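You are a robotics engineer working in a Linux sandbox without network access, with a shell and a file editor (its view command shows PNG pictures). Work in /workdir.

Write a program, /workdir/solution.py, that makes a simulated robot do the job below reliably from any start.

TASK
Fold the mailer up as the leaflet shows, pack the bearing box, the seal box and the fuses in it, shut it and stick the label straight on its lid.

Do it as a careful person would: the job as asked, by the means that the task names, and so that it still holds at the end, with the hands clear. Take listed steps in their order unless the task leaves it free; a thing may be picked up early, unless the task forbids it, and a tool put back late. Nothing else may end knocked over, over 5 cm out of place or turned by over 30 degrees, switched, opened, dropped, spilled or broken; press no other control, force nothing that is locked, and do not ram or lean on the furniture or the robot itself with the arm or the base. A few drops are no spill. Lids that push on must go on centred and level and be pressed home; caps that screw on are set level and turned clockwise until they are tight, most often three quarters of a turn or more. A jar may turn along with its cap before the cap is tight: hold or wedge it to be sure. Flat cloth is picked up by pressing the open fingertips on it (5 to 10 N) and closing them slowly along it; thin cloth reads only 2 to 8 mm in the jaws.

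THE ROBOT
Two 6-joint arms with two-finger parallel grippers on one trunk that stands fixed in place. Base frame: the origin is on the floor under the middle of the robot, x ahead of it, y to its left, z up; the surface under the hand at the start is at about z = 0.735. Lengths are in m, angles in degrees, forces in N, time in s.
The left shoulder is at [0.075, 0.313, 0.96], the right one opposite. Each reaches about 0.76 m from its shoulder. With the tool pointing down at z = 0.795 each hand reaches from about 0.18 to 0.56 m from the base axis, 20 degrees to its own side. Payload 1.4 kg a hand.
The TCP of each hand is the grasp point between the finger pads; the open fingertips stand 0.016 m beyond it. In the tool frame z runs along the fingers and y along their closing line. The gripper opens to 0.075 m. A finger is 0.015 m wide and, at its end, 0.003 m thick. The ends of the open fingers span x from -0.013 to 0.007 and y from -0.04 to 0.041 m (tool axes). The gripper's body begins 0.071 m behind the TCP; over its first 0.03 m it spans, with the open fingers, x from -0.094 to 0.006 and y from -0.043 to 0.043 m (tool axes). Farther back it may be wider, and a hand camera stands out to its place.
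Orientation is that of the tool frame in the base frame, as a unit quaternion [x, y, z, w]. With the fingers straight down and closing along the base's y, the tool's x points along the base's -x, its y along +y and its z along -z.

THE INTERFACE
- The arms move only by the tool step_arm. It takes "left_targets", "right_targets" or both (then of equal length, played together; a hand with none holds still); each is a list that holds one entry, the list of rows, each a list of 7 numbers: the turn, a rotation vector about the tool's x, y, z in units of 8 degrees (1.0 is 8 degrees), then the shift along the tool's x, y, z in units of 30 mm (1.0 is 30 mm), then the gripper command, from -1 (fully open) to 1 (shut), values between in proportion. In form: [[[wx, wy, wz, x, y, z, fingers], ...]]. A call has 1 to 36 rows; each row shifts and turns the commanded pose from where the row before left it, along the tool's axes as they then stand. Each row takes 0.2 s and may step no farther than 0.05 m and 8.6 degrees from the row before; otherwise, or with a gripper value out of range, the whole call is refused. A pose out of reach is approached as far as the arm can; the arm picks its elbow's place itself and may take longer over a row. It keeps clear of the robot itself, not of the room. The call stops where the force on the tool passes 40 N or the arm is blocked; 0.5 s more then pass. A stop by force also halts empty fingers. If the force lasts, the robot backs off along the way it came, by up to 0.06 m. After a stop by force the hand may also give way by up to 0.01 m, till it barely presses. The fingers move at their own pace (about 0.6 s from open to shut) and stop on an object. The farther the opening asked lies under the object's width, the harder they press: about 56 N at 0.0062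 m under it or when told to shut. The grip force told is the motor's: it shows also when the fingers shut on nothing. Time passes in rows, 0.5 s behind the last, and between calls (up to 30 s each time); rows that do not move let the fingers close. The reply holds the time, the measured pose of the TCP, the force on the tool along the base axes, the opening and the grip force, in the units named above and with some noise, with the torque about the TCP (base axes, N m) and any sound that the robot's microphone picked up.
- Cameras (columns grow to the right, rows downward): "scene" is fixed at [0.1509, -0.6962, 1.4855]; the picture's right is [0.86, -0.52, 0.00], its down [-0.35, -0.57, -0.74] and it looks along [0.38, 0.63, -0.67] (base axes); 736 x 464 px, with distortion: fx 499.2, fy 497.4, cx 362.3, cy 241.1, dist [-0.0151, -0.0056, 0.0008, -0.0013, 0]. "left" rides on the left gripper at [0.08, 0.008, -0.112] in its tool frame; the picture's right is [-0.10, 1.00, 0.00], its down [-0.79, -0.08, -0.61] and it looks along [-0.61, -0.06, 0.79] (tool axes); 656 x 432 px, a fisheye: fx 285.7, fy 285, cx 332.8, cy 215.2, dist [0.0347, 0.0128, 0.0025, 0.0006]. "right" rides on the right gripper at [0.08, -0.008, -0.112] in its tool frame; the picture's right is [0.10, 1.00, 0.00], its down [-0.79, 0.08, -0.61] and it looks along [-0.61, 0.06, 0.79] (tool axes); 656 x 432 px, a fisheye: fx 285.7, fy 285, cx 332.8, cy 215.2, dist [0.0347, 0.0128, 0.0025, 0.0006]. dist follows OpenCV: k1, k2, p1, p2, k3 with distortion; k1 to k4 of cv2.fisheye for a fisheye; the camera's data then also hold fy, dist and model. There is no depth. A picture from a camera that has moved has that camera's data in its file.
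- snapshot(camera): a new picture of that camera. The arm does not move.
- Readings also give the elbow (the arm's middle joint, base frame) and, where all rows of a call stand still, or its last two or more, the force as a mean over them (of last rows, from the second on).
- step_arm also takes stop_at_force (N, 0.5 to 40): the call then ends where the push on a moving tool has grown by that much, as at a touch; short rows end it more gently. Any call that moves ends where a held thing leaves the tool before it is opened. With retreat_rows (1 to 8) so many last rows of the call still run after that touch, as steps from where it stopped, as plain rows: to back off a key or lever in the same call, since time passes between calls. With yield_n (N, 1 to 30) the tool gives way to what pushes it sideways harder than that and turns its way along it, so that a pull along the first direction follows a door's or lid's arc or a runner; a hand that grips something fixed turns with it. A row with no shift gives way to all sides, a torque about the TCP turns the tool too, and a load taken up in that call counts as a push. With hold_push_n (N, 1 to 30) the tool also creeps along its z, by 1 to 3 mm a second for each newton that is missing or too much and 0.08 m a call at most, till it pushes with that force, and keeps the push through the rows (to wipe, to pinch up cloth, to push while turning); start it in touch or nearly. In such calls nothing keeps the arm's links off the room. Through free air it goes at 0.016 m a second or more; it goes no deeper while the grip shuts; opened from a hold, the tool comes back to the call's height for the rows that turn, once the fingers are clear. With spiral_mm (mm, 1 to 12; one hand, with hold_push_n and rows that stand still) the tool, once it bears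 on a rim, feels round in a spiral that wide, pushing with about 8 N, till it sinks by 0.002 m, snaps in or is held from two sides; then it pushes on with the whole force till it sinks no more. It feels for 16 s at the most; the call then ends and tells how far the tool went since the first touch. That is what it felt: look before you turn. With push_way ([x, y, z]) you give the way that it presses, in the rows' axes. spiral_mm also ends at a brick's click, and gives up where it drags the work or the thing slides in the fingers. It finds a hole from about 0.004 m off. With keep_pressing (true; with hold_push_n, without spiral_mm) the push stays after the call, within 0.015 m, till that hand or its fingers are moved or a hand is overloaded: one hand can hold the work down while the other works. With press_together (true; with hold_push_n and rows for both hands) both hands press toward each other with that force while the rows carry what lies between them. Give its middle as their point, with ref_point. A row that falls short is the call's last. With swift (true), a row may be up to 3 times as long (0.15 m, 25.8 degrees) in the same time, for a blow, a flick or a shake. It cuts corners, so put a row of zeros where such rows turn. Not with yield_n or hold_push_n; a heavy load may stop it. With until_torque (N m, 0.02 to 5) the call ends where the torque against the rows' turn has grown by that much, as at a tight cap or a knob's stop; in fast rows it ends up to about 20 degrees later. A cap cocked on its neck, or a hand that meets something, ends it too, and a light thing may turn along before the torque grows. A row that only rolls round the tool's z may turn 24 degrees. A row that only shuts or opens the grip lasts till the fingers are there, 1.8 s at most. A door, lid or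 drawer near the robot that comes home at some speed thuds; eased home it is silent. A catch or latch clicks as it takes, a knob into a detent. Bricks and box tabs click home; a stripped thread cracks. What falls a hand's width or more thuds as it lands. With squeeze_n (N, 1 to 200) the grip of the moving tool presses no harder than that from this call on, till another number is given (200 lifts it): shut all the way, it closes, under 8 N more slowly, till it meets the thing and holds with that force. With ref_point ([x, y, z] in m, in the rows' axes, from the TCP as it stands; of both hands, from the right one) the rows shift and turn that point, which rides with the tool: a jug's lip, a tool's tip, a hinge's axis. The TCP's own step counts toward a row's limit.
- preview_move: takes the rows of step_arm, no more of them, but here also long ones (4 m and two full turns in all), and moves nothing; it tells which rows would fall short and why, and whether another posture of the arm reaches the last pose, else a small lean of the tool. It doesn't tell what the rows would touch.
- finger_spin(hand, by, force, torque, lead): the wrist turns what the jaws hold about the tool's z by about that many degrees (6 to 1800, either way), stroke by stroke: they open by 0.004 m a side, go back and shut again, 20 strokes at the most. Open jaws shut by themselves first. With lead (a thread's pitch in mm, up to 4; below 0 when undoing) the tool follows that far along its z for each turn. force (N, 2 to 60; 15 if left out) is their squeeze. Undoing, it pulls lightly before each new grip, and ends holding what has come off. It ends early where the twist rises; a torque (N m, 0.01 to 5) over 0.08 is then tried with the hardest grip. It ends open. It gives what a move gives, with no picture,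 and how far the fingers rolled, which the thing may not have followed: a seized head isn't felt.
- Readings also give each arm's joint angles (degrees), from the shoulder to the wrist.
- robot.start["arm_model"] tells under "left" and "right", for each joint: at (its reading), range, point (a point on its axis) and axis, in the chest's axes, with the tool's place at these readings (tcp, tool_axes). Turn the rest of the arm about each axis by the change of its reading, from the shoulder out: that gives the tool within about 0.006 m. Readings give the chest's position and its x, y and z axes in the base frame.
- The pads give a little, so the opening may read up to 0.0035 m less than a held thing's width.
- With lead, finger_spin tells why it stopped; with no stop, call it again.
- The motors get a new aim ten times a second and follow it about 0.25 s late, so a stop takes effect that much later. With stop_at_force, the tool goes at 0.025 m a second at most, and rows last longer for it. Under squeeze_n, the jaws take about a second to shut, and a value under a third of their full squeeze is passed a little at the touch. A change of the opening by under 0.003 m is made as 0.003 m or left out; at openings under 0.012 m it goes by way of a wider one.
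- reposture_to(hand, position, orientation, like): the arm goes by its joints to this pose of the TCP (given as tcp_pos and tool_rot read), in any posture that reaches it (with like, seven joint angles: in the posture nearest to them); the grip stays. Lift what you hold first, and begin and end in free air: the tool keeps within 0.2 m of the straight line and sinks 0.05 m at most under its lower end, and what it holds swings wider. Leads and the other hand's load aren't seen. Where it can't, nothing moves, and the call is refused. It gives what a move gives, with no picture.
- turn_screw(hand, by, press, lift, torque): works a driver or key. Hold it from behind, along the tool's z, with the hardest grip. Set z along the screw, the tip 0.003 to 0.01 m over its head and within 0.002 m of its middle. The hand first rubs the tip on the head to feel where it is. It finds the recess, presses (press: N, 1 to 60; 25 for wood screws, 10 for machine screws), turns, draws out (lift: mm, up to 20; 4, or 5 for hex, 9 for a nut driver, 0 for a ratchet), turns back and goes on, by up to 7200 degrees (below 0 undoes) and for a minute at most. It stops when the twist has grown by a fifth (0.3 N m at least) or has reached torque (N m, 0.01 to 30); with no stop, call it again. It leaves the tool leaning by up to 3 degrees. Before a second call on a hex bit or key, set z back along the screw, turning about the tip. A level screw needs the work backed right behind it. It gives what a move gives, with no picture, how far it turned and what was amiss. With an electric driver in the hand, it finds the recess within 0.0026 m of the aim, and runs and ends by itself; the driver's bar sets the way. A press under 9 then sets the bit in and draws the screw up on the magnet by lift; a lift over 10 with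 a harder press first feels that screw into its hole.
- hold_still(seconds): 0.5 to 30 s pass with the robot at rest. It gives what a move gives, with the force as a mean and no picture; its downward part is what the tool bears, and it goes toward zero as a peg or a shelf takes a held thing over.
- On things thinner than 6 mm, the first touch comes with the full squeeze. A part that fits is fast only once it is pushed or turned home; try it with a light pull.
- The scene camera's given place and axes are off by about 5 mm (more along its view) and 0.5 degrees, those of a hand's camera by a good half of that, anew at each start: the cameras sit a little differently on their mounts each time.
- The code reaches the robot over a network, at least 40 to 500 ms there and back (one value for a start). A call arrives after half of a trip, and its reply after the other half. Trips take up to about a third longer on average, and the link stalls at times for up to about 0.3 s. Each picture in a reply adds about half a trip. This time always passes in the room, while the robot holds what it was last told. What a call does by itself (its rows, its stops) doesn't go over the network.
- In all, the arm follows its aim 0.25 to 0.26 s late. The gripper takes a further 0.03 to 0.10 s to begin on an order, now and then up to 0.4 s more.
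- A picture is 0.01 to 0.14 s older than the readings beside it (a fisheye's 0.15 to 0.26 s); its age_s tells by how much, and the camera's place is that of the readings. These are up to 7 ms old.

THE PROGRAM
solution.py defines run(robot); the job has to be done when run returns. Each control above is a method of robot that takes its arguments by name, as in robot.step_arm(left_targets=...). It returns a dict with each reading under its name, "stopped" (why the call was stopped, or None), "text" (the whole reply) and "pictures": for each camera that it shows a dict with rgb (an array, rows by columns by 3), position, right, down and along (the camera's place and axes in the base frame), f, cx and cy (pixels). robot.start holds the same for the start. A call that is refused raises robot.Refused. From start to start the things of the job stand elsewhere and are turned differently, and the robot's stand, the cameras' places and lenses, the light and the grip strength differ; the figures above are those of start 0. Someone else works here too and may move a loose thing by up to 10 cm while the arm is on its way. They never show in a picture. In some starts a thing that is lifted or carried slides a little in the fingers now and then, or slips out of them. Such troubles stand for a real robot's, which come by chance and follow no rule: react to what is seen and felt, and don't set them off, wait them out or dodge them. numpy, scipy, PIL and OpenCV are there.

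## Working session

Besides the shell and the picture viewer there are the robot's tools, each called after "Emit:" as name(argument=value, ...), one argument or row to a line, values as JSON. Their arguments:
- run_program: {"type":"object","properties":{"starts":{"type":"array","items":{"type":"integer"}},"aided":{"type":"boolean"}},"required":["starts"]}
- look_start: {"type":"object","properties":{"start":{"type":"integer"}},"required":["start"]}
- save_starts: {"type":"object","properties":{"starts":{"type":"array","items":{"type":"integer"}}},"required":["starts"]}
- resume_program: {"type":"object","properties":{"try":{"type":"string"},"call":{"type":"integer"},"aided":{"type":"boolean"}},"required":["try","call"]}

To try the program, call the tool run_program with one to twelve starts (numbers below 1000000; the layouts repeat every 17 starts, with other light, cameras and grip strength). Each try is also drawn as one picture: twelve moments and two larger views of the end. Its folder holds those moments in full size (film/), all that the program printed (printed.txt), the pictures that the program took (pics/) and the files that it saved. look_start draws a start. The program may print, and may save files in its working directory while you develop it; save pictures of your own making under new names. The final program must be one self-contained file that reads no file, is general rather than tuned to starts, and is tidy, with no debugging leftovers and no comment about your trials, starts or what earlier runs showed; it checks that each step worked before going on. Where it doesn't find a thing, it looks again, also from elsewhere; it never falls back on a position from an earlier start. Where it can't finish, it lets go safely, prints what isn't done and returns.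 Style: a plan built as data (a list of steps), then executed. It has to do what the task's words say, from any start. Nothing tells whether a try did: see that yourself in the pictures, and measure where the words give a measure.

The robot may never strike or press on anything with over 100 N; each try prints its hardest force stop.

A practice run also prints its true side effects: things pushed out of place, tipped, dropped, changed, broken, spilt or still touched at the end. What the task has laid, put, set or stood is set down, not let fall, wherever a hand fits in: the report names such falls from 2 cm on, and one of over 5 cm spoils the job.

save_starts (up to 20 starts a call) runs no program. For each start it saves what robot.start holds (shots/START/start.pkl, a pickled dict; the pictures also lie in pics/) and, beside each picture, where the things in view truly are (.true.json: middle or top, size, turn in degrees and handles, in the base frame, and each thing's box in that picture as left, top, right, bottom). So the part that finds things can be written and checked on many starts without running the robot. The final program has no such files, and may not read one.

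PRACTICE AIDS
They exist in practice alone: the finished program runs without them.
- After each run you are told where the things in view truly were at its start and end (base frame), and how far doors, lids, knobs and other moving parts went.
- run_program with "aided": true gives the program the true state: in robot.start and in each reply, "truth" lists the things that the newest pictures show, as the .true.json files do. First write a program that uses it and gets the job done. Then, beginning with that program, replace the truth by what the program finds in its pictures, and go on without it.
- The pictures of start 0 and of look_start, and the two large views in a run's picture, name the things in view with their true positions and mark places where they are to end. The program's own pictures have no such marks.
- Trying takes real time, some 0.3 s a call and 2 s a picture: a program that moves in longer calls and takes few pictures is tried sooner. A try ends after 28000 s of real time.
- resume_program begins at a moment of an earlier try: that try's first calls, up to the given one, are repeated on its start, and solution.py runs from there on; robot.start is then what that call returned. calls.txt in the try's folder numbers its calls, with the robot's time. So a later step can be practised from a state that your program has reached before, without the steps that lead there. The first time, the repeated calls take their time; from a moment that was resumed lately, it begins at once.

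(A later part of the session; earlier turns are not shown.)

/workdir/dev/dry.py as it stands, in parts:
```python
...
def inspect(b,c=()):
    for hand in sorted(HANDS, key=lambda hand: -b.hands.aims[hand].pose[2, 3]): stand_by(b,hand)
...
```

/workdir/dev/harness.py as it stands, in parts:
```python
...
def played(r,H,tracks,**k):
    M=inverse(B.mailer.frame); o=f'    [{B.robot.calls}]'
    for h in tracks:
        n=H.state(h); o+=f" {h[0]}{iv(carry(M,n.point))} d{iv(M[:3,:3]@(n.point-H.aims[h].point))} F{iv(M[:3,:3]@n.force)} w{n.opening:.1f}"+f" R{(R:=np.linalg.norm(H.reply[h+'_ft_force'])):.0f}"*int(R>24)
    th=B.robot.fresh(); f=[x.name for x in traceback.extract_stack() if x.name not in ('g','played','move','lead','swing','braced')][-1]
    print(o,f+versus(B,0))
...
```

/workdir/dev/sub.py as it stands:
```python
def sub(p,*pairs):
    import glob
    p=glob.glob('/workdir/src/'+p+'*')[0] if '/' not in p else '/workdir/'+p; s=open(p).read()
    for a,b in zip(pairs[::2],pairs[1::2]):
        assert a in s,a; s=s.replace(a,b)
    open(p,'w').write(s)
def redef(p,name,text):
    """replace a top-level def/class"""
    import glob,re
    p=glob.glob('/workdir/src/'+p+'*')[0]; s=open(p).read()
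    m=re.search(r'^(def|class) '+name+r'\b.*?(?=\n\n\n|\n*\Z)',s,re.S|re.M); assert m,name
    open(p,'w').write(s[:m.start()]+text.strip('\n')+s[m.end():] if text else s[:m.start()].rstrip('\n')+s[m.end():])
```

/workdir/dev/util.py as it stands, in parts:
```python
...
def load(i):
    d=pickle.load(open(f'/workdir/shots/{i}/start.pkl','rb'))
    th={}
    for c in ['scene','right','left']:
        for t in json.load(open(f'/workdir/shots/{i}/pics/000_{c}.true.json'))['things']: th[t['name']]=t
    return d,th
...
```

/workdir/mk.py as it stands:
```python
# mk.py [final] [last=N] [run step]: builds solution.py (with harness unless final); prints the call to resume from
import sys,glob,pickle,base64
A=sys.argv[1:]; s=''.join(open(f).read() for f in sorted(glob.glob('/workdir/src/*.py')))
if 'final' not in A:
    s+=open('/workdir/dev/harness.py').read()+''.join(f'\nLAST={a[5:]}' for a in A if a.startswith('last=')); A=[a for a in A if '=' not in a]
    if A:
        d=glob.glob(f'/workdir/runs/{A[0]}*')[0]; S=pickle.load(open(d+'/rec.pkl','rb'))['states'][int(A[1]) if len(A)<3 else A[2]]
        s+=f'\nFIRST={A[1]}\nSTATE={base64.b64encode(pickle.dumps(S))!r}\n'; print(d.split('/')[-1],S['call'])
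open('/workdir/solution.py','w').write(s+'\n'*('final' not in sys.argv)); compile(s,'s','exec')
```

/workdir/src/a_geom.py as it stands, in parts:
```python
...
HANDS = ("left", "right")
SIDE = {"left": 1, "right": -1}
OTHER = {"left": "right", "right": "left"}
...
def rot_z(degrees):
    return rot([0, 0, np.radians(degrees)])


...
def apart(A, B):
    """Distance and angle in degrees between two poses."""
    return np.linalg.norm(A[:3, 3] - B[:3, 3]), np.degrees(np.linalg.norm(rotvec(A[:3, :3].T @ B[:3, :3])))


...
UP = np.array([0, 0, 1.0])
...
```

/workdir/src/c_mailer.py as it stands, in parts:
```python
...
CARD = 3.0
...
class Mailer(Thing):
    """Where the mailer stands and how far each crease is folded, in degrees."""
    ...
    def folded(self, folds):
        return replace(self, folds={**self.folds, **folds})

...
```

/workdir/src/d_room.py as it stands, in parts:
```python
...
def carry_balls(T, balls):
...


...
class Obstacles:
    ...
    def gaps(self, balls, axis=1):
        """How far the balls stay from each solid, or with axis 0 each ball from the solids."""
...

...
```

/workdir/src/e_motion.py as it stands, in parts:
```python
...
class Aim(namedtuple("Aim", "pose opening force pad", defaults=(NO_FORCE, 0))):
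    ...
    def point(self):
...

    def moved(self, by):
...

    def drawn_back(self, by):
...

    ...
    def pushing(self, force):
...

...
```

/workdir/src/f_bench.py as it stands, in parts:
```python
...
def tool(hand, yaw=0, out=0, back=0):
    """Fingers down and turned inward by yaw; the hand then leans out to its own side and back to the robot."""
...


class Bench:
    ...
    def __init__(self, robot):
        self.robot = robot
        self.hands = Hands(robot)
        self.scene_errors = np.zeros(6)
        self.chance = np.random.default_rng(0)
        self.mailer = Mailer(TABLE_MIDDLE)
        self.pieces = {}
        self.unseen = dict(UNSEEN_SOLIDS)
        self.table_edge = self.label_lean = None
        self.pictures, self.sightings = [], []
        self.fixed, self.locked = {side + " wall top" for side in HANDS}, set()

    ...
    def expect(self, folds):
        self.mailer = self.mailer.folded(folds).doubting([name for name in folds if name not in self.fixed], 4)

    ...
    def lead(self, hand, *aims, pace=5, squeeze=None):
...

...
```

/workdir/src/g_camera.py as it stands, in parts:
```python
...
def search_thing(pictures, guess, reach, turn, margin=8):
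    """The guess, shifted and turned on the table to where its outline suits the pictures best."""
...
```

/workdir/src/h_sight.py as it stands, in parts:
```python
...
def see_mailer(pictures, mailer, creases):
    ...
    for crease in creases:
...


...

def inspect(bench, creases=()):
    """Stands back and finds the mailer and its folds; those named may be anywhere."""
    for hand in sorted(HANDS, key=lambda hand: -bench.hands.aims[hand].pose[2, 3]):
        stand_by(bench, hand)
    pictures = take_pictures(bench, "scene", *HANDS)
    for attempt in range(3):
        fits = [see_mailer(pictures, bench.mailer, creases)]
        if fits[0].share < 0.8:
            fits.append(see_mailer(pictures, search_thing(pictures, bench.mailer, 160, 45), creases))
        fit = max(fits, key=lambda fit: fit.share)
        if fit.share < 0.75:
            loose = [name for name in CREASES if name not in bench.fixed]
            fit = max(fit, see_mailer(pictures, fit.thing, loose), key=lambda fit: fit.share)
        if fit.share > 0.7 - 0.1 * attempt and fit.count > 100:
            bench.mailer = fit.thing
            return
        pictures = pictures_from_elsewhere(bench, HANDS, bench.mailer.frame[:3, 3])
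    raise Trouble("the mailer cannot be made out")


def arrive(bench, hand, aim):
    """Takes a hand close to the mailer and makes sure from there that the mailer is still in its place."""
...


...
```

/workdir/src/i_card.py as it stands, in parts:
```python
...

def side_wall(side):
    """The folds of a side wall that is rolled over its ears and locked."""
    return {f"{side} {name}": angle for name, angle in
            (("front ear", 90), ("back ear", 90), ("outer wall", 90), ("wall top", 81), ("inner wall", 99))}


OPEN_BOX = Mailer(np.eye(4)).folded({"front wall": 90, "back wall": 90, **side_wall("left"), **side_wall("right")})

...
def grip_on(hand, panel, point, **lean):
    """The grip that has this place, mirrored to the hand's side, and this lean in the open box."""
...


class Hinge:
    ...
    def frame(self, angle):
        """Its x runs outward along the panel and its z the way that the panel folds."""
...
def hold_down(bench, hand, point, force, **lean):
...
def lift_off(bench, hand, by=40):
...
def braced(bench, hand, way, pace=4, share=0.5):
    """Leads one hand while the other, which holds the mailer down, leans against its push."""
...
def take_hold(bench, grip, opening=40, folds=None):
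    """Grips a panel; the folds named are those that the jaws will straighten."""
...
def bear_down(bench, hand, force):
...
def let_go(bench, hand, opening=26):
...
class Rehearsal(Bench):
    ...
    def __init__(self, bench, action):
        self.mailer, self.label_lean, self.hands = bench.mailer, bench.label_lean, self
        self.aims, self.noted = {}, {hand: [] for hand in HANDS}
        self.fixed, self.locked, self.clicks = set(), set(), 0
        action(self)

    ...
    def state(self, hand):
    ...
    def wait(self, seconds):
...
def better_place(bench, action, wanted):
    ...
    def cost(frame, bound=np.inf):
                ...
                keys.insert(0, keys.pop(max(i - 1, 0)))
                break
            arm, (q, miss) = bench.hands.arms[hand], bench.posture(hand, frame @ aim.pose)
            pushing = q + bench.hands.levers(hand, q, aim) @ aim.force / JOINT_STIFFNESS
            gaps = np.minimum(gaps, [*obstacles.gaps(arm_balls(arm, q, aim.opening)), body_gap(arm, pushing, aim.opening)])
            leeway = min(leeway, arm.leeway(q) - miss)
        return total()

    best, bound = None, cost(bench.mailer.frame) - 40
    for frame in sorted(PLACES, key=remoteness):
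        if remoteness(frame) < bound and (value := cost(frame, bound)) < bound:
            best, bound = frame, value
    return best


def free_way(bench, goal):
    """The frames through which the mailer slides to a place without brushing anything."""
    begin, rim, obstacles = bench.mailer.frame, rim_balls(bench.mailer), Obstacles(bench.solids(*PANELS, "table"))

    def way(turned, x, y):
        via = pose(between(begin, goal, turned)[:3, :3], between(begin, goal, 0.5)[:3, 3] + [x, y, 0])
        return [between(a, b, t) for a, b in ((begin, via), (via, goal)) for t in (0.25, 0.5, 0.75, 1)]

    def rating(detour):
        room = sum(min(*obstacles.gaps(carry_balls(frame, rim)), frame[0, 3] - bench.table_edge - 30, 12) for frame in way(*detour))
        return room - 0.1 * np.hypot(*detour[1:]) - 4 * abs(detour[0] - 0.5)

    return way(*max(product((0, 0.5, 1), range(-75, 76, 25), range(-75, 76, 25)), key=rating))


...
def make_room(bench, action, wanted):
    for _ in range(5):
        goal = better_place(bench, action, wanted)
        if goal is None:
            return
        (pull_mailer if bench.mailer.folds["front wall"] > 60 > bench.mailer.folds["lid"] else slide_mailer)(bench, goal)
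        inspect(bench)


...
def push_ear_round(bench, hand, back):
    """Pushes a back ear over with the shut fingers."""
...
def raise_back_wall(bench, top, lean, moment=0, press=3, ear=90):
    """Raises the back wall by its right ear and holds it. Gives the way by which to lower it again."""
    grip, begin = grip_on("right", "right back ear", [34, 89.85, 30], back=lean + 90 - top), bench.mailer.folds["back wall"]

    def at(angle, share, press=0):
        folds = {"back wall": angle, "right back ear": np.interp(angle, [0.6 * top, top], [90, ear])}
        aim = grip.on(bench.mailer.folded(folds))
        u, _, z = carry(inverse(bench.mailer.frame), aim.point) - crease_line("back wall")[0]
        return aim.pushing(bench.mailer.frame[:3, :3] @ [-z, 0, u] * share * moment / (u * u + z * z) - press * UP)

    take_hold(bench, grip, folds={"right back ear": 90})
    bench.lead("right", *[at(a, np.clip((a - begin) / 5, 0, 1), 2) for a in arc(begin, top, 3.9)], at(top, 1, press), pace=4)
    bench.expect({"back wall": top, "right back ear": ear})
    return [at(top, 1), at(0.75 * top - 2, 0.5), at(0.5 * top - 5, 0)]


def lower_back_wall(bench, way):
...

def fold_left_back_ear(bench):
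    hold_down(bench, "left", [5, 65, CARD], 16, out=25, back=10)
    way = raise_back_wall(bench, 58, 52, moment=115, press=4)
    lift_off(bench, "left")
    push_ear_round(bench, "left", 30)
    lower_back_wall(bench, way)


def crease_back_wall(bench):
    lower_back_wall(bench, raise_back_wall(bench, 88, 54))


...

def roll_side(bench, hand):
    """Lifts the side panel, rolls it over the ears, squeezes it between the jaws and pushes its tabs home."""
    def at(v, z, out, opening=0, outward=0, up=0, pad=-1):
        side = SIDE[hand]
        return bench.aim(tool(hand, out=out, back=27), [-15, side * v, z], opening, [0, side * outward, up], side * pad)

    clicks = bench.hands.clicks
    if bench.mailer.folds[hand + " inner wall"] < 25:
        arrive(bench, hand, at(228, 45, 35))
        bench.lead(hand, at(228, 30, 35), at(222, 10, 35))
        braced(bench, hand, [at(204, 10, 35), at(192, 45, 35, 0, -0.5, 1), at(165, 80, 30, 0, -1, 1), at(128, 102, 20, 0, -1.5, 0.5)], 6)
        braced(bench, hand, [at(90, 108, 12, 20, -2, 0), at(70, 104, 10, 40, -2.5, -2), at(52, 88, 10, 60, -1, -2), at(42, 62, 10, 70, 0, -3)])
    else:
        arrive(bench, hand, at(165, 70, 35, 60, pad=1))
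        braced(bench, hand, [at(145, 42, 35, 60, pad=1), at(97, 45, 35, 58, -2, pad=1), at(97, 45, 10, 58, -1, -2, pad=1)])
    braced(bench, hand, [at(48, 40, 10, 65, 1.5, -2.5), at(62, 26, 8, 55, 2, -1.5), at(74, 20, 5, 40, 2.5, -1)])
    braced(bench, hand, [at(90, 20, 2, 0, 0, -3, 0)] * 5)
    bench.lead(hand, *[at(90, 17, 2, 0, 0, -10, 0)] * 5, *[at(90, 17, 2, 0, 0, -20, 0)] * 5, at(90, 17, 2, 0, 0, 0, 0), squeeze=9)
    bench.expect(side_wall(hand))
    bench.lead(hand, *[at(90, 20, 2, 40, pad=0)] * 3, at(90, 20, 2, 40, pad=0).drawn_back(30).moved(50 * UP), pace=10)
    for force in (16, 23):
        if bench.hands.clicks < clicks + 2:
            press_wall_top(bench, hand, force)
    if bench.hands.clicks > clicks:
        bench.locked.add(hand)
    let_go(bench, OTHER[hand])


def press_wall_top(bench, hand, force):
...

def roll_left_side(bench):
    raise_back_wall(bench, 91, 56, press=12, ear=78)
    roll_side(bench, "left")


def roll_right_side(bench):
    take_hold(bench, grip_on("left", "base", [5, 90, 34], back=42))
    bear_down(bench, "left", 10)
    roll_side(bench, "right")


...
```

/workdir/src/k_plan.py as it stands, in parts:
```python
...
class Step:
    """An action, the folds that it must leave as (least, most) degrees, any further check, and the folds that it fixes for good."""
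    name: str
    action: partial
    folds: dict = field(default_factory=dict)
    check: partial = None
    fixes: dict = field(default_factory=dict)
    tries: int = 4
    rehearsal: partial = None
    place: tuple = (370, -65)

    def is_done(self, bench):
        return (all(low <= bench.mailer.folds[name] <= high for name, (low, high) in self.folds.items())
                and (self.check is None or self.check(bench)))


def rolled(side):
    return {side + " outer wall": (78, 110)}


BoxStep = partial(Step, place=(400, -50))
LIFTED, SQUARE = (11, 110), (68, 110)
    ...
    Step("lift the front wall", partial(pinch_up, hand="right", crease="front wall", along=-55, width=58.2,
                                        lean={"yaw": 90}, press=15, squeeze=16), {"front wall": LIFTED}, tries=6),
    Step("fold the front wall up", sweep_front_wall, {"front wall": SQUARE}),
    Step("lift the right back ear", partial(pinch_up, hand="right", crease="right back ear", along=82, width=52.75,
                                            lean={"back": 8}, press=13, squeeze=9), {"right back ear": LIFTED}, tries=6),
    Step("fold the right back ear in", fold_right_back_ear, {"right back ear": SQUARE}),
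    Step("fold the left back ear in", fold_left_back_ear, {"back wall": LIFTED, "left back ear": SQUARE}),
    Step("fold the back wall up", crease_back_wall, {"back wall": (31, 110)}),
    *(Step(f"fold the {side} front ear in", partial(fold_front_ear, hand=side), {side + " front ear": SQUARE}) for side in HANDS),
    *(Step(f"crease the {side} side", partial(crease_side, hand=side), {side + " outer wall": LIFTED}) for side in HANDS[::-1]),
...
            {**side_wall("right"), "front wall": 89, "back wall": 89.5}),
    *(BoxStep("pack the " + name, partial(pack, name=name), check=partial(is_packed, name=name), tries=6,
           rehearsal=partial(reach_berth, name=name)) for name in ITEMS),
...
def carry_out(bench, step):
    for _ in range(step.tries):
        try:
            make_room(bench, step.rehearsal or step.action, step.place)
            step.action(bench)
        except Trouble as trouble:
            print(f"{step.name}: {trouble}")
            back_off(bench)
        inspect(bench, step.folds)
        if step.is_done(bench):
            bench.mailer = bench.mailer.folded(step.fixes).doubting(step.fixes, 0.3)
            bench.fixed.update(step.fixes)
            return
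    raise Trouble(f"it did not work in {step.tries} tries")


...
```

```bash
cd /workdir; for s in 1 3 4 8; do W=1500 ./lg 067_start$s; done
```

```text
== 067_start1
# survey[63] M-6,-2,-1 dz0,-2 edge 183 bb:-4,1,0,0 sb:-4,0,0,1 f:-3,1,0,-0 #0[92] @357,-69,-8 fw=16 #1[113] @363,-72,-5 fw=82 #2[129] @362,-73,-5 rbe=14 #3[142] @363,-72,-4 rbe=84 #4[161] @363,-73,-5 bw=27 lbe=88 #5[171] @364,-70,-6 bw=38 #6[185] @362,-69,-5 lfe=81 #7[199] @361,-70,-5 rfe=81 #8[209] @355,-66,-3 row=16 #9[219] @348,-72,-7 low=15 glance[235] row=7(22) glance[244] row=6(20) lfe=81(90) lwt=45(81) liw=64(99) glance[247] row=6(21) low=44(90) lfe=81(89) lwt=45(81) liw=64(99) llw=-14(0) insp[254] lwt=44(81) liw=64(25) glance[260] lwt=44(81) liw=64(24) glance[269] lfe=81(90) liw=64(99) glance[272] lfe=78(90) liw=64(99) insp[279] lwt=44(81) liw=63(22) glance[281] lwt=44(81) liw=63(23) insp[288] lwt=44(81) liw=63(29) glance[294] lwt=44(81) liw=63(24) glance[301] lfe=81(90) liw=64(99) glance[304] lfe=79(90) liw=64(99) insp[311] lwt=44(81) liw=63(28) glance[317] lwt=44(81) liw=63(24) glance[324] lfe=81(90) liw=60(99) llw=-17(-7) glance[327] lfe=80(90) liw=64(99) insp[334] lwt=45(81) liw=64(30) # STOPPED it did not work in 4 tries 

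== 067_start3
# survey[63] M12,1,1 dz0,1 edge 168 bb:1,-3,0,-1 # STOPPED it did not work in 6 tries 

== 067_start4
# survey[109] M1,1,0 dz-1,0 edge 228 f:-1,2,0,3 #0[139] @366,-66,4 fw=19 #1[160] @369,-67,6 fw=83 #2[176] @369,-68,6 rbe=16 #3[189] @370,-69,6 rbe=84 insp[239] M2,1,-0 t27 fw=82(97) lfe=-2(7) bw=27(-1) glance[241] M3,1,-0 t25 fw=81(101) bw=27(1) insp[293] M19,287,76 t40 fw=79(101) bw=27(1) !the mailer cannot be made out >>[304] right OOR(row 9: body; 0.004 m and 1.0 degrees) insp[304] M22,294,80 t35 fw=80(101) bw=29(1) # STOPPED a place was out of reach 

== 067_start8
# survey[63] M4,5,1 dz0,0 edge 173 #0[92] @347,-99,-3 fw=16 #1[113] @350,-101,-0 fw=83 #2[129] @350,-101,-0 rbe=14 #3[142] @350,-101,-0 rbe=81 #4[161] @347,-103,-0 bw=28 lbe=87 #5[171] @348,-104,-1 bw=38 #6[185] @346,-103,-0 lfe=81 #7[199] @345,-105,-1 rfe=80 #8[209] @337,-99,2 row=16 #9[219] @332,-102,0 low=15 glance[235] row=4(16) glance[244] row=4(15) lwt=32(81) lfe=80(90) liw=70(99) glance[247] low=44(91) lwt=30(81) lfe=80(89) liw=65(99) insp[254] lwt=32(81) liw=70(107) glance[256] M1,-4,-0 liw=70(107) insp[263] lwt=32(81) liw=70(110) glance[269] lwt=32(81) liw=70(110) >>[273] STOP r3 (left): 40 N insp[282] lwt=30(81) liw=61(105) glance[284] lwt=32(81) liw=70(106) insp[291] lwt=32(81) liw=70(106) glance[297] lwt=32(81) liw=70(105) >>[301] STOP r9 (left): 40 N insp[310] lwt=21(81) liw=69(3) insp[319] lwt=21(81) liw=69(-3) glance[325] lwt=21(81) liw=69(-3) glance[334] lfe=81(90) liw=74(99) glance[337] lfe=74(90) liw=75(99) insp[389] M-31,-19,18 lwt=26(81) lfe=67(90) liw=75(99) # STOPPED the mailer cannot be made out 
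```

```bash
cd /workdir && cat > lgs <<'E'
#!/bin/bash
# lgs run step [first last]: contact calls of a step, tersely
/workdir/lg $1 $2 | grep -v ' go\|pull_mailer\|^glance\|^insp.\{0,8\}$\|^$' | sed "s/ \(${DROP:-[lr][fb]e}\)=[-0-9]*([-0-9]*)//g; s/([-0-9]*)//g; s/ [a-z]*_[a-z_]*//; s/^ *//" | sed -n "${3:-1},${4:-40}p" | cut -c1-${W:-150}
E
chmod +x lgs; ./lgs 067_start1 10 3 13; ./lgs 067_start8 10 3 13; ./lgs 067_start3 0 4 20;  ./lgs 067_start8 0 4 14; DROP=x ./lgs 067_start4 4 1 12
```

```text
[224] l-65,58,81 d1,-2,-1 F0,1,1 w25.5
[232] r66,-92,34 d-1,-2,-2 F0,0,2 w2.1
[233] r29,-99,26 d-5,-4,-4 F2,1,-9 w2.1 M-4,0,-2 bw=91 row=7
[236] l-15,220,9 d0,-2,-1 F-1,1,2 w0.0 row=7
[237] l-14,123,103 d1,-5,1 F0,-1,1 w0.0 r36,-95,26 d-4,-4,-4 F2,1,-9 w2.1 row=7 low=71 lwt=7
[238] l-17,42,57 d-2,0,-5 F-1,1,-1 w69.9 r37,-96,26 d-4,-5,-4 F1,1,-8 w2.1 row=7 low=90 lwt=77 liw=24
[239] l-14,76,20 d1,2,-0 F0,2,-2 w39.8 r37,-96,26 d-3,-5,-4 F1,0,-7 w2.1 row=6 low=89 lwt=82 liw=82
[240] l-14,94,18 d1,4,-2 F0,-1,-3 w8.5 r37,-94,26 d-4,-3,-4 F1,1,-8 w2.1 M0,5,-1 row=6 low=90 lwt=69 liw=111
[241] l-14,94,18 d1,4,1 F1,-1,-3 w8.5 M0,5,-1 row=6 low=90 lwt=69 liw=111
[242] l-28,89,95 d0,-2,-2 F0,0,-1 w39.6 M0,5,-1 row=7 lwt=45 liw=64
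[245] l-14,71,85 d-2,0,-4 F0,0,0 w0.0 row=6 low=44 lwt=45 liw=64 llw=-11
[224] l-61,58,81 d3,-2,-1 F0,0,-1 w26.2
[232] r68,-88,33 d0,2,-3 F0,0,-0 w2.0
[233] r33,-94,27 d-1,1,-2 F-1,0,-5 w2.0 M-1,0,-3 bw=92 row=4
[236] l-16,221,7 d-1,-1,-3 F-1,1,1 w0.0 row=4
[237] l-14,123,101 d1,-5,-1 F-1,0,3 w0.0 r37,-91,27 d-1,1,-2 F0,0,-6 w2.0 low=70 row=3 lwt=7
[238] l-16,49,54 d-1,7,-8 F0,-1,-3 w70.0 r38,-91,28 d-1,1,-2 F0,0,-5 w2.0 low=90 row=4 lwt=40 liw=72
[239] l-12,75,18 d3,1,-2 F0,2,-1 w39.8 r38,-93,28 d-1,0,-2 F0,0,-5 w2.0 low=90 row=4 lwt=39 liw=125
[240] l-13,94,15 d2,4,-5 F0,0,-3 w8.2 r37,-91,28 d-1,1,-2 F0,0,-5 w2.0 low=90 row=4 lwt=56 liw=123
[241] l-13,94,9 d2,4,-8 F-1,0,0 w8.8 low=90 row=4 lwt=60 liw=119
[242] l-28,91,94 d0,0,-2 F0,0,1 w40.1 M1,4,-1 low=52 row=5 lwt=32 liw=70
[245] l-14,74,83 d2,1,-6 F0,0,1 w0.0 low=44 row=5 lwt=30 llw=-9 liw=65
[71] l83,115,32 d-2,0,-2 F0,0,0 w0.0 r1,-125,32 d1,0,-1 F0,0,-0 w0.0
[81] l-8,130,4 d-6,3,0 F4,-1,-7 w0.0 r-14,-128,3 d-10,-5,-1 F4,2,-7 w0.0 M-9,0,-1
[82] l-1,128,4 d1,1,0 F4,-2,-6 w0.0 r-3,-127,4 d0,-4,1 F4,3,-8 w0.0
[83] l5,127,5 d6,1,1 F3,-2,-6 w0.0 r10,-122,5 d13,1,1 F3,3,-6 w0.0 M4,0,-1
[84] l1,125,34 d1,0,1 F0,-1,-2 w0.0 r0,-127,32 d0,-2,-1 F0,0,-1 w0.0 M6,-2,-1
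[94] l74,119,4 d-5,3,0 F4,-1,-8 w0.0 r73,-119,4 d-5,-5,0 F4,2,-8 w0.0 M-12,0,-1
[95] l80,117,4 d1,1,1 F4,-2,-7 w0.0 r87,-117,5 d9,-3,1 F3,2,-6 w0.0 M-4,-2,0
[96] l82,116,4 d3,1,1 F4,-2,-7 w0.0 r87,-115,4 d9,-1,1 F3,3,-7 w0.0
[97] l84,116,31 d-1,1,-2 F0,0,-0 w0.0 r86,-117,33 d1,-2,-1 F0,0,-1 w0.0 M4,-4,0
[107] l-7,130,4 d-5,3,0 F3,-1,-8 w0.0 r-10,-128,4 d-6,-5,1 F4,2,-8 w0.0 M-7,1,-1
[108] l-3,130,4 d0,3,1 F4,-2,-8 w0.0 r-1,-124,4 d3,-1,1 F4,3,-7 w0.0
[109] l1,128,5 d3,1,1 F3,-3,-7 w0.0 r4,-122,5 d8,0,1 F3,3,-6 w0.0
[110] l-1,128,33 d-1,3,-0 F0,0,-0 w0.0 r0,-125,36 d0,0,2 F0,1,-1 w0.0 M6,-2,0
[120] l73,119,4 d-6,4,0 F4,-1,-7 w0.0 r73,-121,4 d-4,-6,0 F4,1,-7 w0.0 M-10,-1,-0
[121] l80,118,4 d0,3,1 F4,-2,-7 w0.0 r88,-116,5 d10,-2,2 F3,2,-7 w0.0 M-6,-2,-1
[122] l81,118,4 d1,3,1 F4,-2,-7 w0.0 r88,-117,5 d10,-2,1 F2,3,-6 w0.0 M-5,-2,-1
[123] l84,116,32 d-1,1,-2 F0,0,-0 w0.0 r85,-115,35 d0,0,1 F0,0,-0 w0.0
[71] l0,125,32 d0,0,-1 F0,0,-0 w0.0 r83,-70,32 d-2,0,-1 F0,0,1 w0.0 M-3,-4,-3
[78] l32,86,2 d0,0,-1 F0,0,-13 w0.0
[81] r-68,-54,3 d-2,1,1 F1,0,-11 w72.1
[82] r-68,-54,2 d-3,1,-0 F1,0,-12 w57.1
[83] r-61,-53,1 d-2,2,-1 F1,-1,-17 w57.1
[84] r-65,-53,2 d-2,2,-1 F0,0,-14 w52.0
[85] r-54,-55,1 d0,0,-2 F-2,0,-10 w51.7 fw=43
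[86] r-52,-56,48 d-1,-1,0 F0,0,1 w69.4 fw=16
[87] l32,86,42 d1,0,-1 F0,0,-1 w0.0
[92] @347,-99,-3 fw=16 
[191] l7,64,6 d2,-1,1 F0,0,-16 w0.0
[194] r82,-89,19 d-3,1,-5 F0,0,1 w2.2
[195] r50,-91,34 d-3,-1,-4 F-3,0,-1 w2.2 bw=58
[196] l3,63,42 d-1,-2,-2 F0,1,1 w0.0
[200] l57,57,32 d2,1,-1 F0,0,0 w0.0 M-6,-3,2 lbe=172
[201] l28,131,69 d2,1,-2 F0,0,0 w0.0 M-6,-3,2 lbe=90
[202] r74,-84,30 d-4,1,-3 F0,0,1 w2.0 M-3,3,1 t4 bw=28 lbe=90
[203] r64,-84,79 d-3,2,-3 F0,0,2 w26.2 M4,3,1 t28 lbe=90
insp[239] M2,1,-0 t27 fw=82 lfe=-2 bw=27
[242] l-49,38,38 d1,-2,-0 F0,0,0 w2.0 M3,0,-0 t16 fw=85 bw=26
[244] l-44,61,79 d0,1,-2 F0,0,1 w26.5 M8,3,-0 t26 fw=81 bw=26
insp[293] M19,287,76 t40 fw=79 bw=27
```

```bash
cd /workdir && export OMP_NUM_THREADS=1 OPENBLAS_NUM_THREADS=1
grep -n "pinch_up\|hold_down" runs/067_start3/log.txt | head -8; sed -n 196,263p src/g_camera.py
```

```text
70:    [130] l31,86,2 d-1,0,-1 F0,0,-13 w0.0 hold_down
72:    [133] r-69,-53,3 d-3,2,2 F1,0,-12 w71.9 pinch_up
73:    [134] r-69,-55,2 d-4,0,0 F1,0,-12 w57.3 pinch_up
74:    [135] r-63,-54,1 d-4,1,-1 F1,0,-16 w57.3 pinch_up
75:    [136] r-68,-53,2 d-4,2,0 F1,0,-17 w50.8 pinch_up
76:    [137] r-59,-55,-1 d-4,0,-4 F-2,0,-9 w48.7 pinch_up
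77:    [138] r-50,-56,50 d0,-1,2 F0,0,-1 w69.8 pinch_up
82:    [146] l33,88,3 d1,2,-0 F0,-1,-13 w0.0 hold_down
              & clear[:, :-16] & clear[:, 16:] & (np.abs(steps[8:-8]) <= radius))
    best = np.arange(len(pixels)), np.argmax(likely * here * (1 - 0.4 * np.abs(steps[8:-8]) / radius), axis=1)
    bend = np.where(likely[best], (before - 2 * here + after)[best], np.nan)
    middle = len(steps) // 2
    return ((steps[8:-8][best[1]] + 0.25 * (before - after)[best] / bend) / scale, scale,
            clear[:, middle - 10:middle + 11].all(1))


def fit_thing(pictures, guess, reach=20, camera_doubt=CAMERA_DOUBT, others=None):
    """Moves a thing, its loose parts and a little the cameras, till its edges lie on those in the pictures."""
    paints = [guess.paint(picture) for picture in pictures]
    doubts = np.concatenate([guess.doubts] + [np.append(camera_doubt, guess.bloom)] * len(pictures))
    own, change = len(guess.doubts), np.zeros(len(doubts))

    def state():
        return guess.changed(change[:own]), [p.camera @ nudge(by[:6]) for p, by in zip(pictures, change[own:].reshape(-1, 7))]

    for reach in [*np.geomspace(reach, 2.5, 3 + int(reach / 7)), 2.5]:
        (thing, cameras), rows = state(), []
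        for i, (picture, paint, camera) in enumerate(zip(pictures, paints, cameras)):
            edges = visible_edges(thing, camera[:3, 3], others=others)
            if len(edges.points):
                offsets, scale, in_view = edge_offsets(picture, paint, camera, edges, reach)
                normals, J = edges.normals @ camera[:3, :3], np.zeros((len(offsets), len(doubts)))
                J[:, :own] = thing.edge_motion(edges)
                J[:, own + 7 * i:own + 7 * i + 7] = np.column_stack(
                    [cross(normals, carry(inverse(camera), edges.points)), -normals, edges.outline / scale])
                noise = np.hypot(0.5 / scale, np.where(edges.outline, 0.4, 1.5))
                rows.append(np.column_stack([offsets, noise, edges.outline & in_view, J]))
        rows = np.vstack([np.zeros((0, 3 + len(doubts))), *rows])
        expected, rows = rows[:, 2].sum(), rows[np.isfinite(rows[:, 0])]
        (offsets, noise, counted), J, step = rows[:, :3].T, rows[:, 3:], np.zeros(len(doubts))
        for width in reach * np.array([1, 0.5, 0.25, 0.25]):
            weights = 1 / (noise ** 2 + (width / 3) ** 2) / (1 + ((offsets - J @ step) / np.maximum(width, 1.5 * noise)) ** 2) ** 2
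            certainty = J.T @ (J * weights[:, None])
            step = np.linalg.solve(certainty + np.diag(doubts ** -2), J.T @ (weights * offsets) - change / doubts ** 2)
        change += step
    count = (counted * (np.abs(offsets - J @ step) < 3 * noise)).sum()
    thing, cameras = state()
    return Fit(thing, count, expected, cameras, certainty)


def search_thing(pictures, guess, reach, turn, margin=8):
    """The guess, shifted and turned on the table to where its outline suits the pictures best."""
    cell, views = margin / 2, []
    for picture in pictures:
        edges = visible_edges(guess, picture.camera[:3, 3])
        points = [carry(inverse(guess.frame), edges.points + side * edges.normals)[edges.outline] for side in (-margin, margin)]
        views.append((picture, np.vstack(points), np.repeat([1, -1], edges.outline.sum())))
    radius = int(max(np.hypot(*points[:, :2].T).max() for _, points, _ in views) / cell) + 1
    turns, reach = np.linspace(-turn, turn, 1 + 2 * int(np.ceil(turn * radius / 150))), int(reach / cell)
    scores = np.zeros((len(turns), 2 * reach + 1, 2 * reach + 1))
    for picture, points, signs in views:
        paint = (guess.paint(picture).clip(0, 1) - 0.5) * picture.clear
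        eye = carry(inverse(guess.frame), picture.camera[:3, 3])
        levels = 30 * np.round(points[:, 2] / 30)
        points = points + (points - eye) * np.clip((levels - points[:, 2]) / (points[:, 2] - eye[2]), -0.15, 0.15)[:, None]
        for level in np.unique(levels):
            layer = picture.sample(paint, level_grid(guess.frame, reach + radius, cell, level))
            for score, angle in zip(scores, turns):
                cells = np.round(points[levels == level] @ rot_z(angle).T / cell).clip(-radius, radius).astype(int) + radius
                pattern = np.zeros((2 * radius + 1, 2 * radius + 1), np.float32)
                np.add.at(pattern, (cells[:, 0], cells[:, 1]), signs[levels == level])
                score += cv2.matchTemplate(layer, pattern, cv2.TM_CCORR)
    k, i, j = np.unravel_index(scores.argmax(), scores.shape)
    return guess.placed(guess.frame @ pose(rot_z(turns[k]), [(i - reach) * cell, (j - reach) * cell, 0]))
```

```bash
cd /workdir && for r in 065_start8 065_start4 067_start1 067_start3 067_start4 067_start8; do for k in 0 2; do echo -n "$r $k: "; ./lg $r $k | grep pinch_up | sed 's/.* w\([0-9.]*\).*pinch_up\( M[^ ]*\)\?/\1/; s/([-0-9]*)//g' | tr '\n' ' ' | cut -c1-230; echo; done; done
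```

```text
065_start8 0: 72.1 57.5 57.5 57.5 53.7 fw=43 68.7 fw=18 

065_start8 2: 68.0 56.8 56.8 52.0 43.5 70.0 rbe=6 67.7 51.7 51.3 48.3 47.9 rbe=50 70.4 rbe=20 

065_start4 0: 71.5 fw=0 riw=0 60.5 fw=0 riw=0 60.5 fw=0 riw=0 59.8 fw=0 riw=0 43.3 fw=5 riw=0 69.7 fw=6 riw=0 71.8 rbe=0 low=0 55.4 rbe=0 low=0 55.3 rbe=0 low=0 55.0 rbe=0 low=0 54.2 fw=50 rbe=0 low=0 69.0 fw=22 rbe=0 low=0 

065_start4 2: 67.1 56.3 56.3 51.6 48.2 rbe=43 70.7 rbe=18 

067_start1 0: 72.0 66.5 59.1 53.6 51.1 fw=43 69.2 fw=16 

067_start1 2: 67.6 53.8 53.6 47.4 45.5 rbe=43 70.4 rbe=14 

067_start3 0: 71.9 57.3 57.3 50.8 48.7 69.8 71.6 57.3 57.3 50.5 47.1 69.1 71.6 57.3 57.3 49.6 46.2 69.4 72.2 58.9 58.9 51.2 47.1 69.4 71.9 59.8 59.8 49.9 46.5 69.8 71.9 60.1 60.1 52.1 47.1 69.4 

067_start3 2: 
067_start4 0: 71.6 59.9 59.9 54.4 54.2 fw=43 69.6 fw=19 

067_start4 2: 67.9 54.8 54.8 50.8 48.7 rbe=43 70.4 rbe=16 

067_start8 0: 72.1 57.1 57.1 52.0 51.7 fw=43 69.4 fw=16 

067_start8 2: 68.0 51.3 51.3 45.6 45.2 rbe=43 69.0 rbe=14 
```

```bash
cd /workdir && export OMP_NUM_THREADS=1 OPENBLAS_NUM_THREADS=1 && python - <<'E'
import sys; sys.path.insert(0,'dev')
from sub import *
sub('k_','press=15, squeeze=16','press=21, squeeze=11','press=13, squeeze=9','press=17, squeeze=7',
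'''def rolled(side):
    return {side + " outer wall": (78, 110)}


''','',
'''    BoxStep("lock the left side wall", roll_left_side, rolled("left"), partial(is_locked, side="left"), side_wall("left")),
    BoxStep("lock the right side wall", roll_right_side, rolled("right"), partial(is_locked, side="right"),
            {**side_wall("right"), "front wall": 89, "back wall": 89.5}),
''','''    *(BoxStep(f"lock the {side} side wall", partial(lock_side, hand=side), {side + " outer wall": (78, 110)},
              partial(is_locked, side=side), {**side_wall(side), **walls}, tries=8,
              mishaps=[side_wall(side, 50, 45, 63), side_wall(side, 15, 0, 0)])
      for side, walls in (("left", {}), ("right", {"front wall": 89, "back wall": 89.5}))),
''','''    place: tuple = (370, -65)
''','''    place: tuple = (370, -65)
    mishaps: list = ()
''','inspect(bench, step.folds)','inspect(bench, step.folds, step.mishaps)',
'''    Step("fold the left back ear in", fold_left_back_ear, {"back wall": LIFTED, "left back ear": SQUARE}),
    Step("fold the back wall up", crease_back_wall, {"back wall": (31, 110)}),
''','''    Step("fold the back wall up and its left ear in", fold_back_wall, {"back wall": (31, 110), "left back ear": SQUARE}),
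''')
redef('i_','side_wall','''
def side_wall(side, outer=90, top=81, inner=99):
    """The folds of a side wall that is rolled over its ears; it holds up the back wall only once it is locked."""
    folds = {"front ear": 90, "back ear": 90, "outer wall": outer, "wall top": top, "inner wall": inner}
    return {"back wall": max(outer, 48), **{f"{side} {name}": angle for name, angle in folds.items()}}
''')
redef('i_','roll_side','''
def roll_side(bench, hand):
    """Lifts the side panel, rolls it over the ears, squeezes it between the jaws and strokes its tabs into their slots."""
    def at(v, z, out, opening=0, outward=0, up=0, pad=-1):
        side = SIDE[hand]
        return bench.aim(tool(hand, out=out, back=27), [-15, side * v, z], opening, [0, side * outward, up], side * pad)

    if bench.mailer.folds[hand + " inner wall"] < 25:
        arrive(bench, hand, at(228, 45, 35))
        bench.lead(hand, at(228, 30, 35), at(222, 10, 35))
        braced(bench, hand, [at(204, 10, 35), at(190, 44, 35, 0, -0.5, 1), at(160, 76, 35, 0, -1, 1), at(126, 91, 30, 0, -1.5, 0.5)], 6)
        braced(bench, hand, [at(96, 93, 28, 0, -3), at(86, 94, 28, 0, -5.5), at(72, 93, 22, 20, -3.5, -1.5)])
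        braced(bench, hand, [at(54, 83, 14, 55, -1.3, -2.3), at(42, 61, 10, 70, 0, -3)])
    else:
        begin = np.array([93.3, 0]) + 80 * rot_z(max(bench.mailer.folds[hand + " outer wall"] - 18, 16))[:2, 0]
        arrive(bench, hand, at(*begin, 45, 75, pad=1).drawn_back(30))
        braced(bench, hand, [at(*begin, 45, 75, pad=1), at(135, 42, 45, 75, -1, pad=1), at(97, 45, 35, 62, -2, pad=1)])
        braced(bench, hand, [at(97, 45, 10, 58, -1, -2, pad=1)])
    braced(bench, hand, [at(45, 41, 10, 70, 1.5, -2.5), at(57, 27, 8, 60, 2, -1.5), at(72, 23, 5, 40, 2.5, -1)])
    braced(bench, hand, [at(90, 23, 2, 0, 0, -3, 0)] * 5)
    bench.expect(side_wall(hand))
    clamped, clicks = bench.hands.state(hand).point[2], bench.hands.clicks
    for opening, squeeze in ((0, 11), (7.5, 10), (10.5, 9)):
        if bench.hands.clicks == clicks and bench.hands.state(hand).point[2] > clamped - 8:
            bench.lead(hand, *[at(90, 17, 2, opening, 0, -10, 0)] * 3, *[at(90, 17, 2, opening, 0, -22, 0)] * 5, squeeze=squeeze)
    bench.lead(hand, at(90, 17, 2, 0, 0, 0, 0))
    bench.lead(hand, *[at(90, 20, 2, 40, pad=0)] * 3, at(90, 20, 2, 40, pad=0).drawn_back(30).moved(50 * UP), pace=10, squeeze=200)
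''')
redef('i_','press_wall_top','''
def press_wall_top(bench, hand):
    """Lays the side of a finger across a side wall, where it bears on the inner wall."""
    aim = bench.aim(tool(hand, out=52, back=22), [-15, SIDE[hand] * 85, 68]).drawn_back(-15)
    arrive(bench, hand, aim.moved(30 * UP))
    bench.lead(hand, aim, *[aim.pushing(bench.mailer.frame[:3, :3] @ [0, -2 * SIDE[hand], -20])] * 4, aim, aim.moved(30 * UP))
''')
redef('i_','roll_left_side','')
redef('i_','roll_right_side','''
def lock_side(bench, hand):
    """Rolls a side wall over; if it stands already but its tabs have not clicked, presses it home."""
    clicks = bench.hands.clicks
    if bench.mailer.folds[hand + " outer wall"] > 78:
        press_wall_top(bench, hand)
    else:
        if hand == "left":
            raise_back_wall(bench, 91, 56, press=12, ear=78)
        else:
            take_hold(bench, grip_on("left", "base", [5, 90, 34], back=42))
            bear_down(bench, "left", 10)
        roll_side(bench, hand)
        let_go(bench, OTHER[hand])
    if bench.hands.clicks > clicks:
        bench.locked.add(hand)
''')
redef('i_','crease_back_wall','')
redef('i_','fold_left_back_ear','''
def fold_back_wall(bench):
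    """The left ear is folded with the wall half up. The base is held down whenever the lid's weight could topple it."""
    hold_base = partial(hold_down, bench, "left", [-8, 65, CARD], 16, out=25, back=10)
    if bench.mailer.folds["left back ear"] < 68:
        hold_base()
        way = raise_back_wall(bench, 58, 52, moment=115, press=4)
        lift_off(bench, "left")
        push_ear_round(bench, "left", 30)
        hold_down(bench, "left", [-8, 120, CARD], 10, out=25, back=15)
        lower_back_wall(bench, way)
    way = raise_back_wall(bench, 88, 54)
    bench.hands.wait(4)
    lower_back_wall(bench, way)
    lift_off(bench, "left")
''')
sub('i_','''    hold_base = partial(hold_down, bench, "left", [-8, 65, CARD], 16, out=25, back=10)
''','','        hold_base()\n','        hold_down(bench, "left", [5, 65, CARD], 16, out=25, back=10)\n',
'at(0.5 * top - 5, 0)]','at(0.5 * top - 2, 0)]',
'OPEN_BOX = Mailer(np.eye(4)).folded({"front wall": 90, "back wall": 90, ','OPEN_BOX = Mailer(np.eye(4)).folded({"front wall": 90, ',
'''        room = sum(min(*obstacles.gaps(carry_balls(frame, rim)), frame[0, 3] - bench.table_edge - 30, 12) for frame in way(*detour))
        return room - 0.1''','''        return sum(np.minimum(gaps(frame) - enough, 0).sum() for frame in way(*detour)) - 0.1''',
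'''    def rating(detour):''','''    def gaps(frame):
        return np.append(obstacles.gaps(carry_balls(frame, rim)), frame[0, 3] - bench.table_edge - 30)

    def rating(detour):''','''    return way(*max(product((0, 0.5, 1)''','''    enough = np.minimum(gaps(begin), gaps(goal)).clip(None, 12)
    return way(*max(product((0, 0.5, 1)''',
'cost(bench.mailer.frame) - 40','0.8 * cost(bench.mailer.frame) - 35',
'''        if goal is None:
            return
''','''        if goal is None or np.less(apart(goal, bench.mailer.frame), (8, 4)).all():
            return
''','for _ in range(5):\n        goal','for _ in range(4):\n        goal')
sub('k_','''{**side_wall(side), **walls}, tries=8,
              mishaps=[side_wall(side, 50, 45, 63), side_wall(side, 15, 0, 0)])
      for side, walls in (("left", {}), ("right", {"front wall": 89, "back wall": 89.5}))),''','''{**side_wall(side), "front wall": 89}, tries=8,
              mishaps=[side_wall(side, 50, 45, 63), side_wall(side, 15, 0, 0)]) for side in HANDS),''')
sub('h_','''def inspect(bench, creases=()):
    """Stands back and finds the mailer and its folds; those named may be anywhere."""''','''def inspect(bench, creases=(), mishaps=()):
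    """Stands back and finds the mailer. The creases named may be at any angle; the mishaps are other folds that it may have."""''',
'''    for attempt in range(3):
        fits = [see_mailer(pictures, bench.mailer, creases)]
        if fits[0].share < 0.8:
            fits.append(see_mailer(pictures, search_thing(pictures, bench.mailer, 160, 45), creases))
''','''    guesses = [bench.mailer.folded({name: folds[name] for name in folds.keys() - bench.fixed}) for folds in ({}, *mishaps)]
    for attempt in range(3):
        fits = [see_mailer(pictures, guess, creases) for guess in guesses]
        if max(fit.share for fit in fits) < 0.8:
            fits += [see_mailer(pictures, search_thing(pictures, guess, 160, 45), creases) for guess in guesses]
''','if name not in bench.fixed]','if name not in bench.fixed and "wall top" not in name]')
sub('f_','{side + " wall top" for side in HANDS}, set()','set(), set()','if name not in self.fixed], 4)','if name not in self.fixed and "wall top" not in name], 4)')
sub('dev/harness.py','''"*int(R>24)''','''"*int(R>24)+f" G{(R:=H.reply[h+'_gripper_force']):.0f}"*int(R>2 and len(tracks)<2)''')
E
python dev/dry.py 0 -v 2>&1 | cut -c1-200 | grep "^[049] \|^10\|rror"; python - <<'E'
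import pickle
for s in (1,8):
    f=f'/workdir/runs/067_start{s}/rec.pkl'; R=pickle.load(open(f,'rb')); R['states'][9]=R['states'][10]; R['states'][9]['rest']['fixed']=set(); pickle.dump(R,open(f,'wb'))
E
python mk.py 067_start8 9 last=10
```

```text
4 fold the back wall up and its left ear in l:lbe=1 l:llw=1 r:bw=2 r:l=-23 r:tf=-19 r:rbe=-4 r:rlw=-26
9 lock the left side wall ml:fw=2 @410,-50,0 r:rfe=6 r:rbe=-2 l:l=3 l:tf=2 l:lfe=-7 l:llw=-4 l:low=-5 l:lwt=-4 l:liw=-5
10 lock the right side wall ml:fw=3 ml:lfe=4 ml:low=4 ml:lwt=0 ml:liw=2 @410,-20,0 l:lfe=4 l:low=-5 l:lwt=-5 l:liw=-4 r:l=5 r:tf=5 r:rfe=-6 r:rbe=6 r:rlw=-2 r:row=-5 r:rwt=-4 r:riw=-5
067_start8 219
```

Emit:
resume_program(
  try="067_start8",
  call=219,
  aided=true,
)

```text
start 8: the program ran to its end; ended at 658 s after 78 calls; force stops 0; side effects: none; picture: runs/068_start8/film.png
truly, at the start (base frame, m): mailer middle [0.331, -0.167, 0.736], turned -107.0 degrees; bearing box middle [0.31, 0.315, 0.753], turned -121.0 degrees; mailer inside top [0.335, -0.169, 0.738], turned -107.0 degrees; seal box middle [0.373, 0.257, 0.758], turned -132.0 degrees; fuses middle [0.436, 0.199, 0.755], turned -122.0 degrees; label middle [0.37, -0.475, 0.81], turned -72.0 degrees; mailer back wall middle [0.413, -0.193, 0.736], turned to -0.0 degrees (shut 90.0, open 0.0); mailer left outer wall middle [0.367, -0.051, 0.736], turned to -0.0 degrees (shut 90.0, open 0.0); mailer left back ear middle [0.445, -0.083, 0.736], turned to 0.0 degrees (shut 90.0, open 0.0); mailer front wall middle [0.249, -0.142, 0.736], turned to 0.0 degrees (shut 90.0, open 0.0); mailer lid middle [0.493, -0.218, 0.736], turned to -0.0 degrees (shut 90.0, open 0.0); mailer right back ear middle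 [0.377, -0.302, 0.736], turned to 0.0 degrees (shut 90.0, open 0.0); mailer right outer wall middle [0.294, -0.284, 0.736], turned to -0.0 degrees (shut 90.0, open 0.0); mailer left wall top middle [0.377, -0.02, 0.736], turned to 0.0 degrees (shut 90.0, open 0.0); mailer left front ear middle [0.285, -0.033, 0.736], turned to -0.0 degrees (shut 90.0, open 0.0); mailer left lid wing middle [0.524, -0.119, 0.736], turned to 0.0 degrees (shut 90.0, open 0.0)
truly, at the end (base frame, m): mailer middle [0.422, -0.051, 0.736], turned -90.0 degrees; bearing box middle [0.31, 0.315, 0.753], turned -121.0 degrees; mailer inside top [0.426, -0.051, 0.738], turned -90.0 degrees; seal box middle [0.373, 0.257, 0.758], turned -132.0 degrees; fuses middle [0.436, 0.199, 0.755], turned -122.0 degrees; label middle [0.37, -0.475, 0.81], turned -72.0 degrees; spares board middle [0.373, 0.257, 0.739], turned -125.0 degrees; mailer right lid wing middle [0.481, -0.154, 0.85], turned to 0.1 degrees (shut 90.0, open 0.0); label feeder middle [0.411, -0.462, 0.772], turned -72.0 degrees; mailer left lid wing middle [0.482, 0.053, 0.85], turned to -1.3 degrees (shut 90.0, open 0.0); mailer right wall top middle [0.422, -0.141, 0.795], turned to 82.4 degrees (shut 90.0, open 0.0); mailer left wall top middle [0.422, 0.04, 0.795], turned to 79.4 degrees (shut 90.0, open 0.0); mailer right outer wall middle [0.422, -0.144, 0.766], turned to 89.6 degrees (shut 90.0, open 0.0); mailer left outer wall middle [0.422, 0.043, 0.766], turned to 89.6 degrees (shut 90.0, open 0.0); mailer right inner wall middle [0.422, -0.137, 0.767], turned to 96.8 degrees (shut 90.0, open 0.0); mailer left inner wall middle [0.422, 0.036, 0.767], turned to 99.7 degrees (shut 90.0, open 0.0)
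truly, parts that move: mailer back wall turns from 90 (shut) to 0 (open) degrees: -0 at the start, -0 to 91.2 on the way, 89 at the end; mailer left outer wall turns from 90 (shut) to 0 (open) degrees: -0 at the start, -0 to 90.4 on the way, 89.6 at the end; mailer left back ear turns from 90 (shut) to 0 (open) degrees: 0 at the start, 0 to 168.6 on the way, 89.5 at the end; mailer front wall turns from 90 (shut) to 0 (open) degrees: 0 at the start, 0 to 142.7 on the way, 89 at the end; mailer lid turns from 90 (shut) to 0 (open) degrees: -0 at the start, -0.4 to -0 on the way, -0.3 at the end; mailer right back ear turns from 90 (shut) to 0 (open) degrees: 0 at the start, 0 to 157 on the way, 89.5 at the end; mailer right outer wall turns from 90 (shut) to 0 (open) degrees: -0 at the start, -0 to 90.4 on the way, 89.6 at the end; mailer left wall top turns from 90 (shut) to 0 (open) degrees: 0 at the start, 0 to 80.7 on the way, 79.4 at the end
reached all cpu 9
```

```bash
cd /workdir && ./lg 068; DROP='[lr][fb]e\|[fb]w' ./lgs 068 9 5 22 | sed 's/ r[0-9]*,-.* w2\.[0-9]//'; DROP='[lr][fb]e\|[fb]w' ./lgs 068 10 5 22 | sed 's/ l[0-9]*,.* w8\.[0-9]//'; python mk.py 067_start1 9
```

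```text
== 068_start8
 glance[237] row=6(15) glance[254] lfe=90(78) insp[259] lbe=90(80) glance[261] lfe=90(78) lbe=90(78) >>[262] !click, click #9[266] @406,-76,6 low=90 >>[289] !click, click insp[297] riw=97(75) rwt=82(45) rfe=90(97) #10[297] @417,-54,-1 row=90 

[238] l-16,223,9 d-1,1,-1 F1,-1,-2 w0.0 G42 row=6
[239] l-14,122,94 d1,-4,3 F1,-2,-1 w0.0 lwt=7 low=69 row=6
[240] l-21,60,98 d-6,-12,5 F1,-1,-1 w20.1 M-4,-3,2 liw=13 lwt=32 low=90 row=7
[241] l-19,39,59 d-4,-3,-2 F0,1,-2 w69.7 M-4,-3,2 liw=34 lwt=66 low=90 row=6
[242] l-17,75,20 d-2,3,-3 F0,2,-1 w40.5 M-4,-3,2 liw=92 lwt=78 low=89 row=7
[243] l-15,92,20 d0,2,-3 F-1,0,-1 w8.8 liw=109 lwt=71 low=90 row=6
[244] l-18,95,7 d-3,5,-10 F-1,1,-19 w9.5 G11 row=6
[245] l-15,92,7 d0,2,-10 F-1,1,4 w9.2 G10 row=6
[246] l-30,91,95 d-1,0,-2 F0,0,0 w39.8 row=6
[247] r9,-100,63 d-1,0,-1 F0,0,0 w26.2
[255] l-14,73,89 d-1,-1,-1 F0,1,0 w0.0 G46
insp[259]
>[262] !click, click
[262] l-17,70,89 d-4,-3,0 F0,2,1 w0.0 G45
[266] @406,-76,6 low=90 
[280] G59
[283] r-17,-222,10 d-2,0,-0 F0,0,-0 w0.0 G44
[284] r-13,-122,94 d2,4,3 F0,1,1 w0.0 rwt=7 row=69
[285] r-19,-64,95 d-4,8,2 F0,1,0 w19.7 riw=13 rwt=34 row=90
[286] r-21,-43,58 d-6,-1,-3 F0,-1,-1 w70.7 riw=10 rwt=90 row=88
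[287] r-20,-73,22 d-5,-1,-1 F0,-2,-1 w40.5 riw=62 rwt=98 row=89
[288] r-20,-92,23 d-5,-2,-0 F1,1,-4 w8.5 M0,-4,-0 riw=109 rwt=71 row=90
>[289] !click, click
[289] r-23,-94,13 d-8,-4,-4 F0,0,-21 w9.2 G12 M0,-4,-0
[290] r-20,-93,15 d-5,-3,-2 F0,1,-0 w9.2 G12 M0,-4,-0
[291] r-33,-89,97 d-5,2,0 F1,0,-0 w40.1 M0,-4,-0
[292] l-20,89,75 d-1,0,-0 F0,0,0 w25.8 M0,-4,-0
insp[297] riw=97 rwt=82
0[297] @417,-54,-1 row=90 
067_start1 219
```

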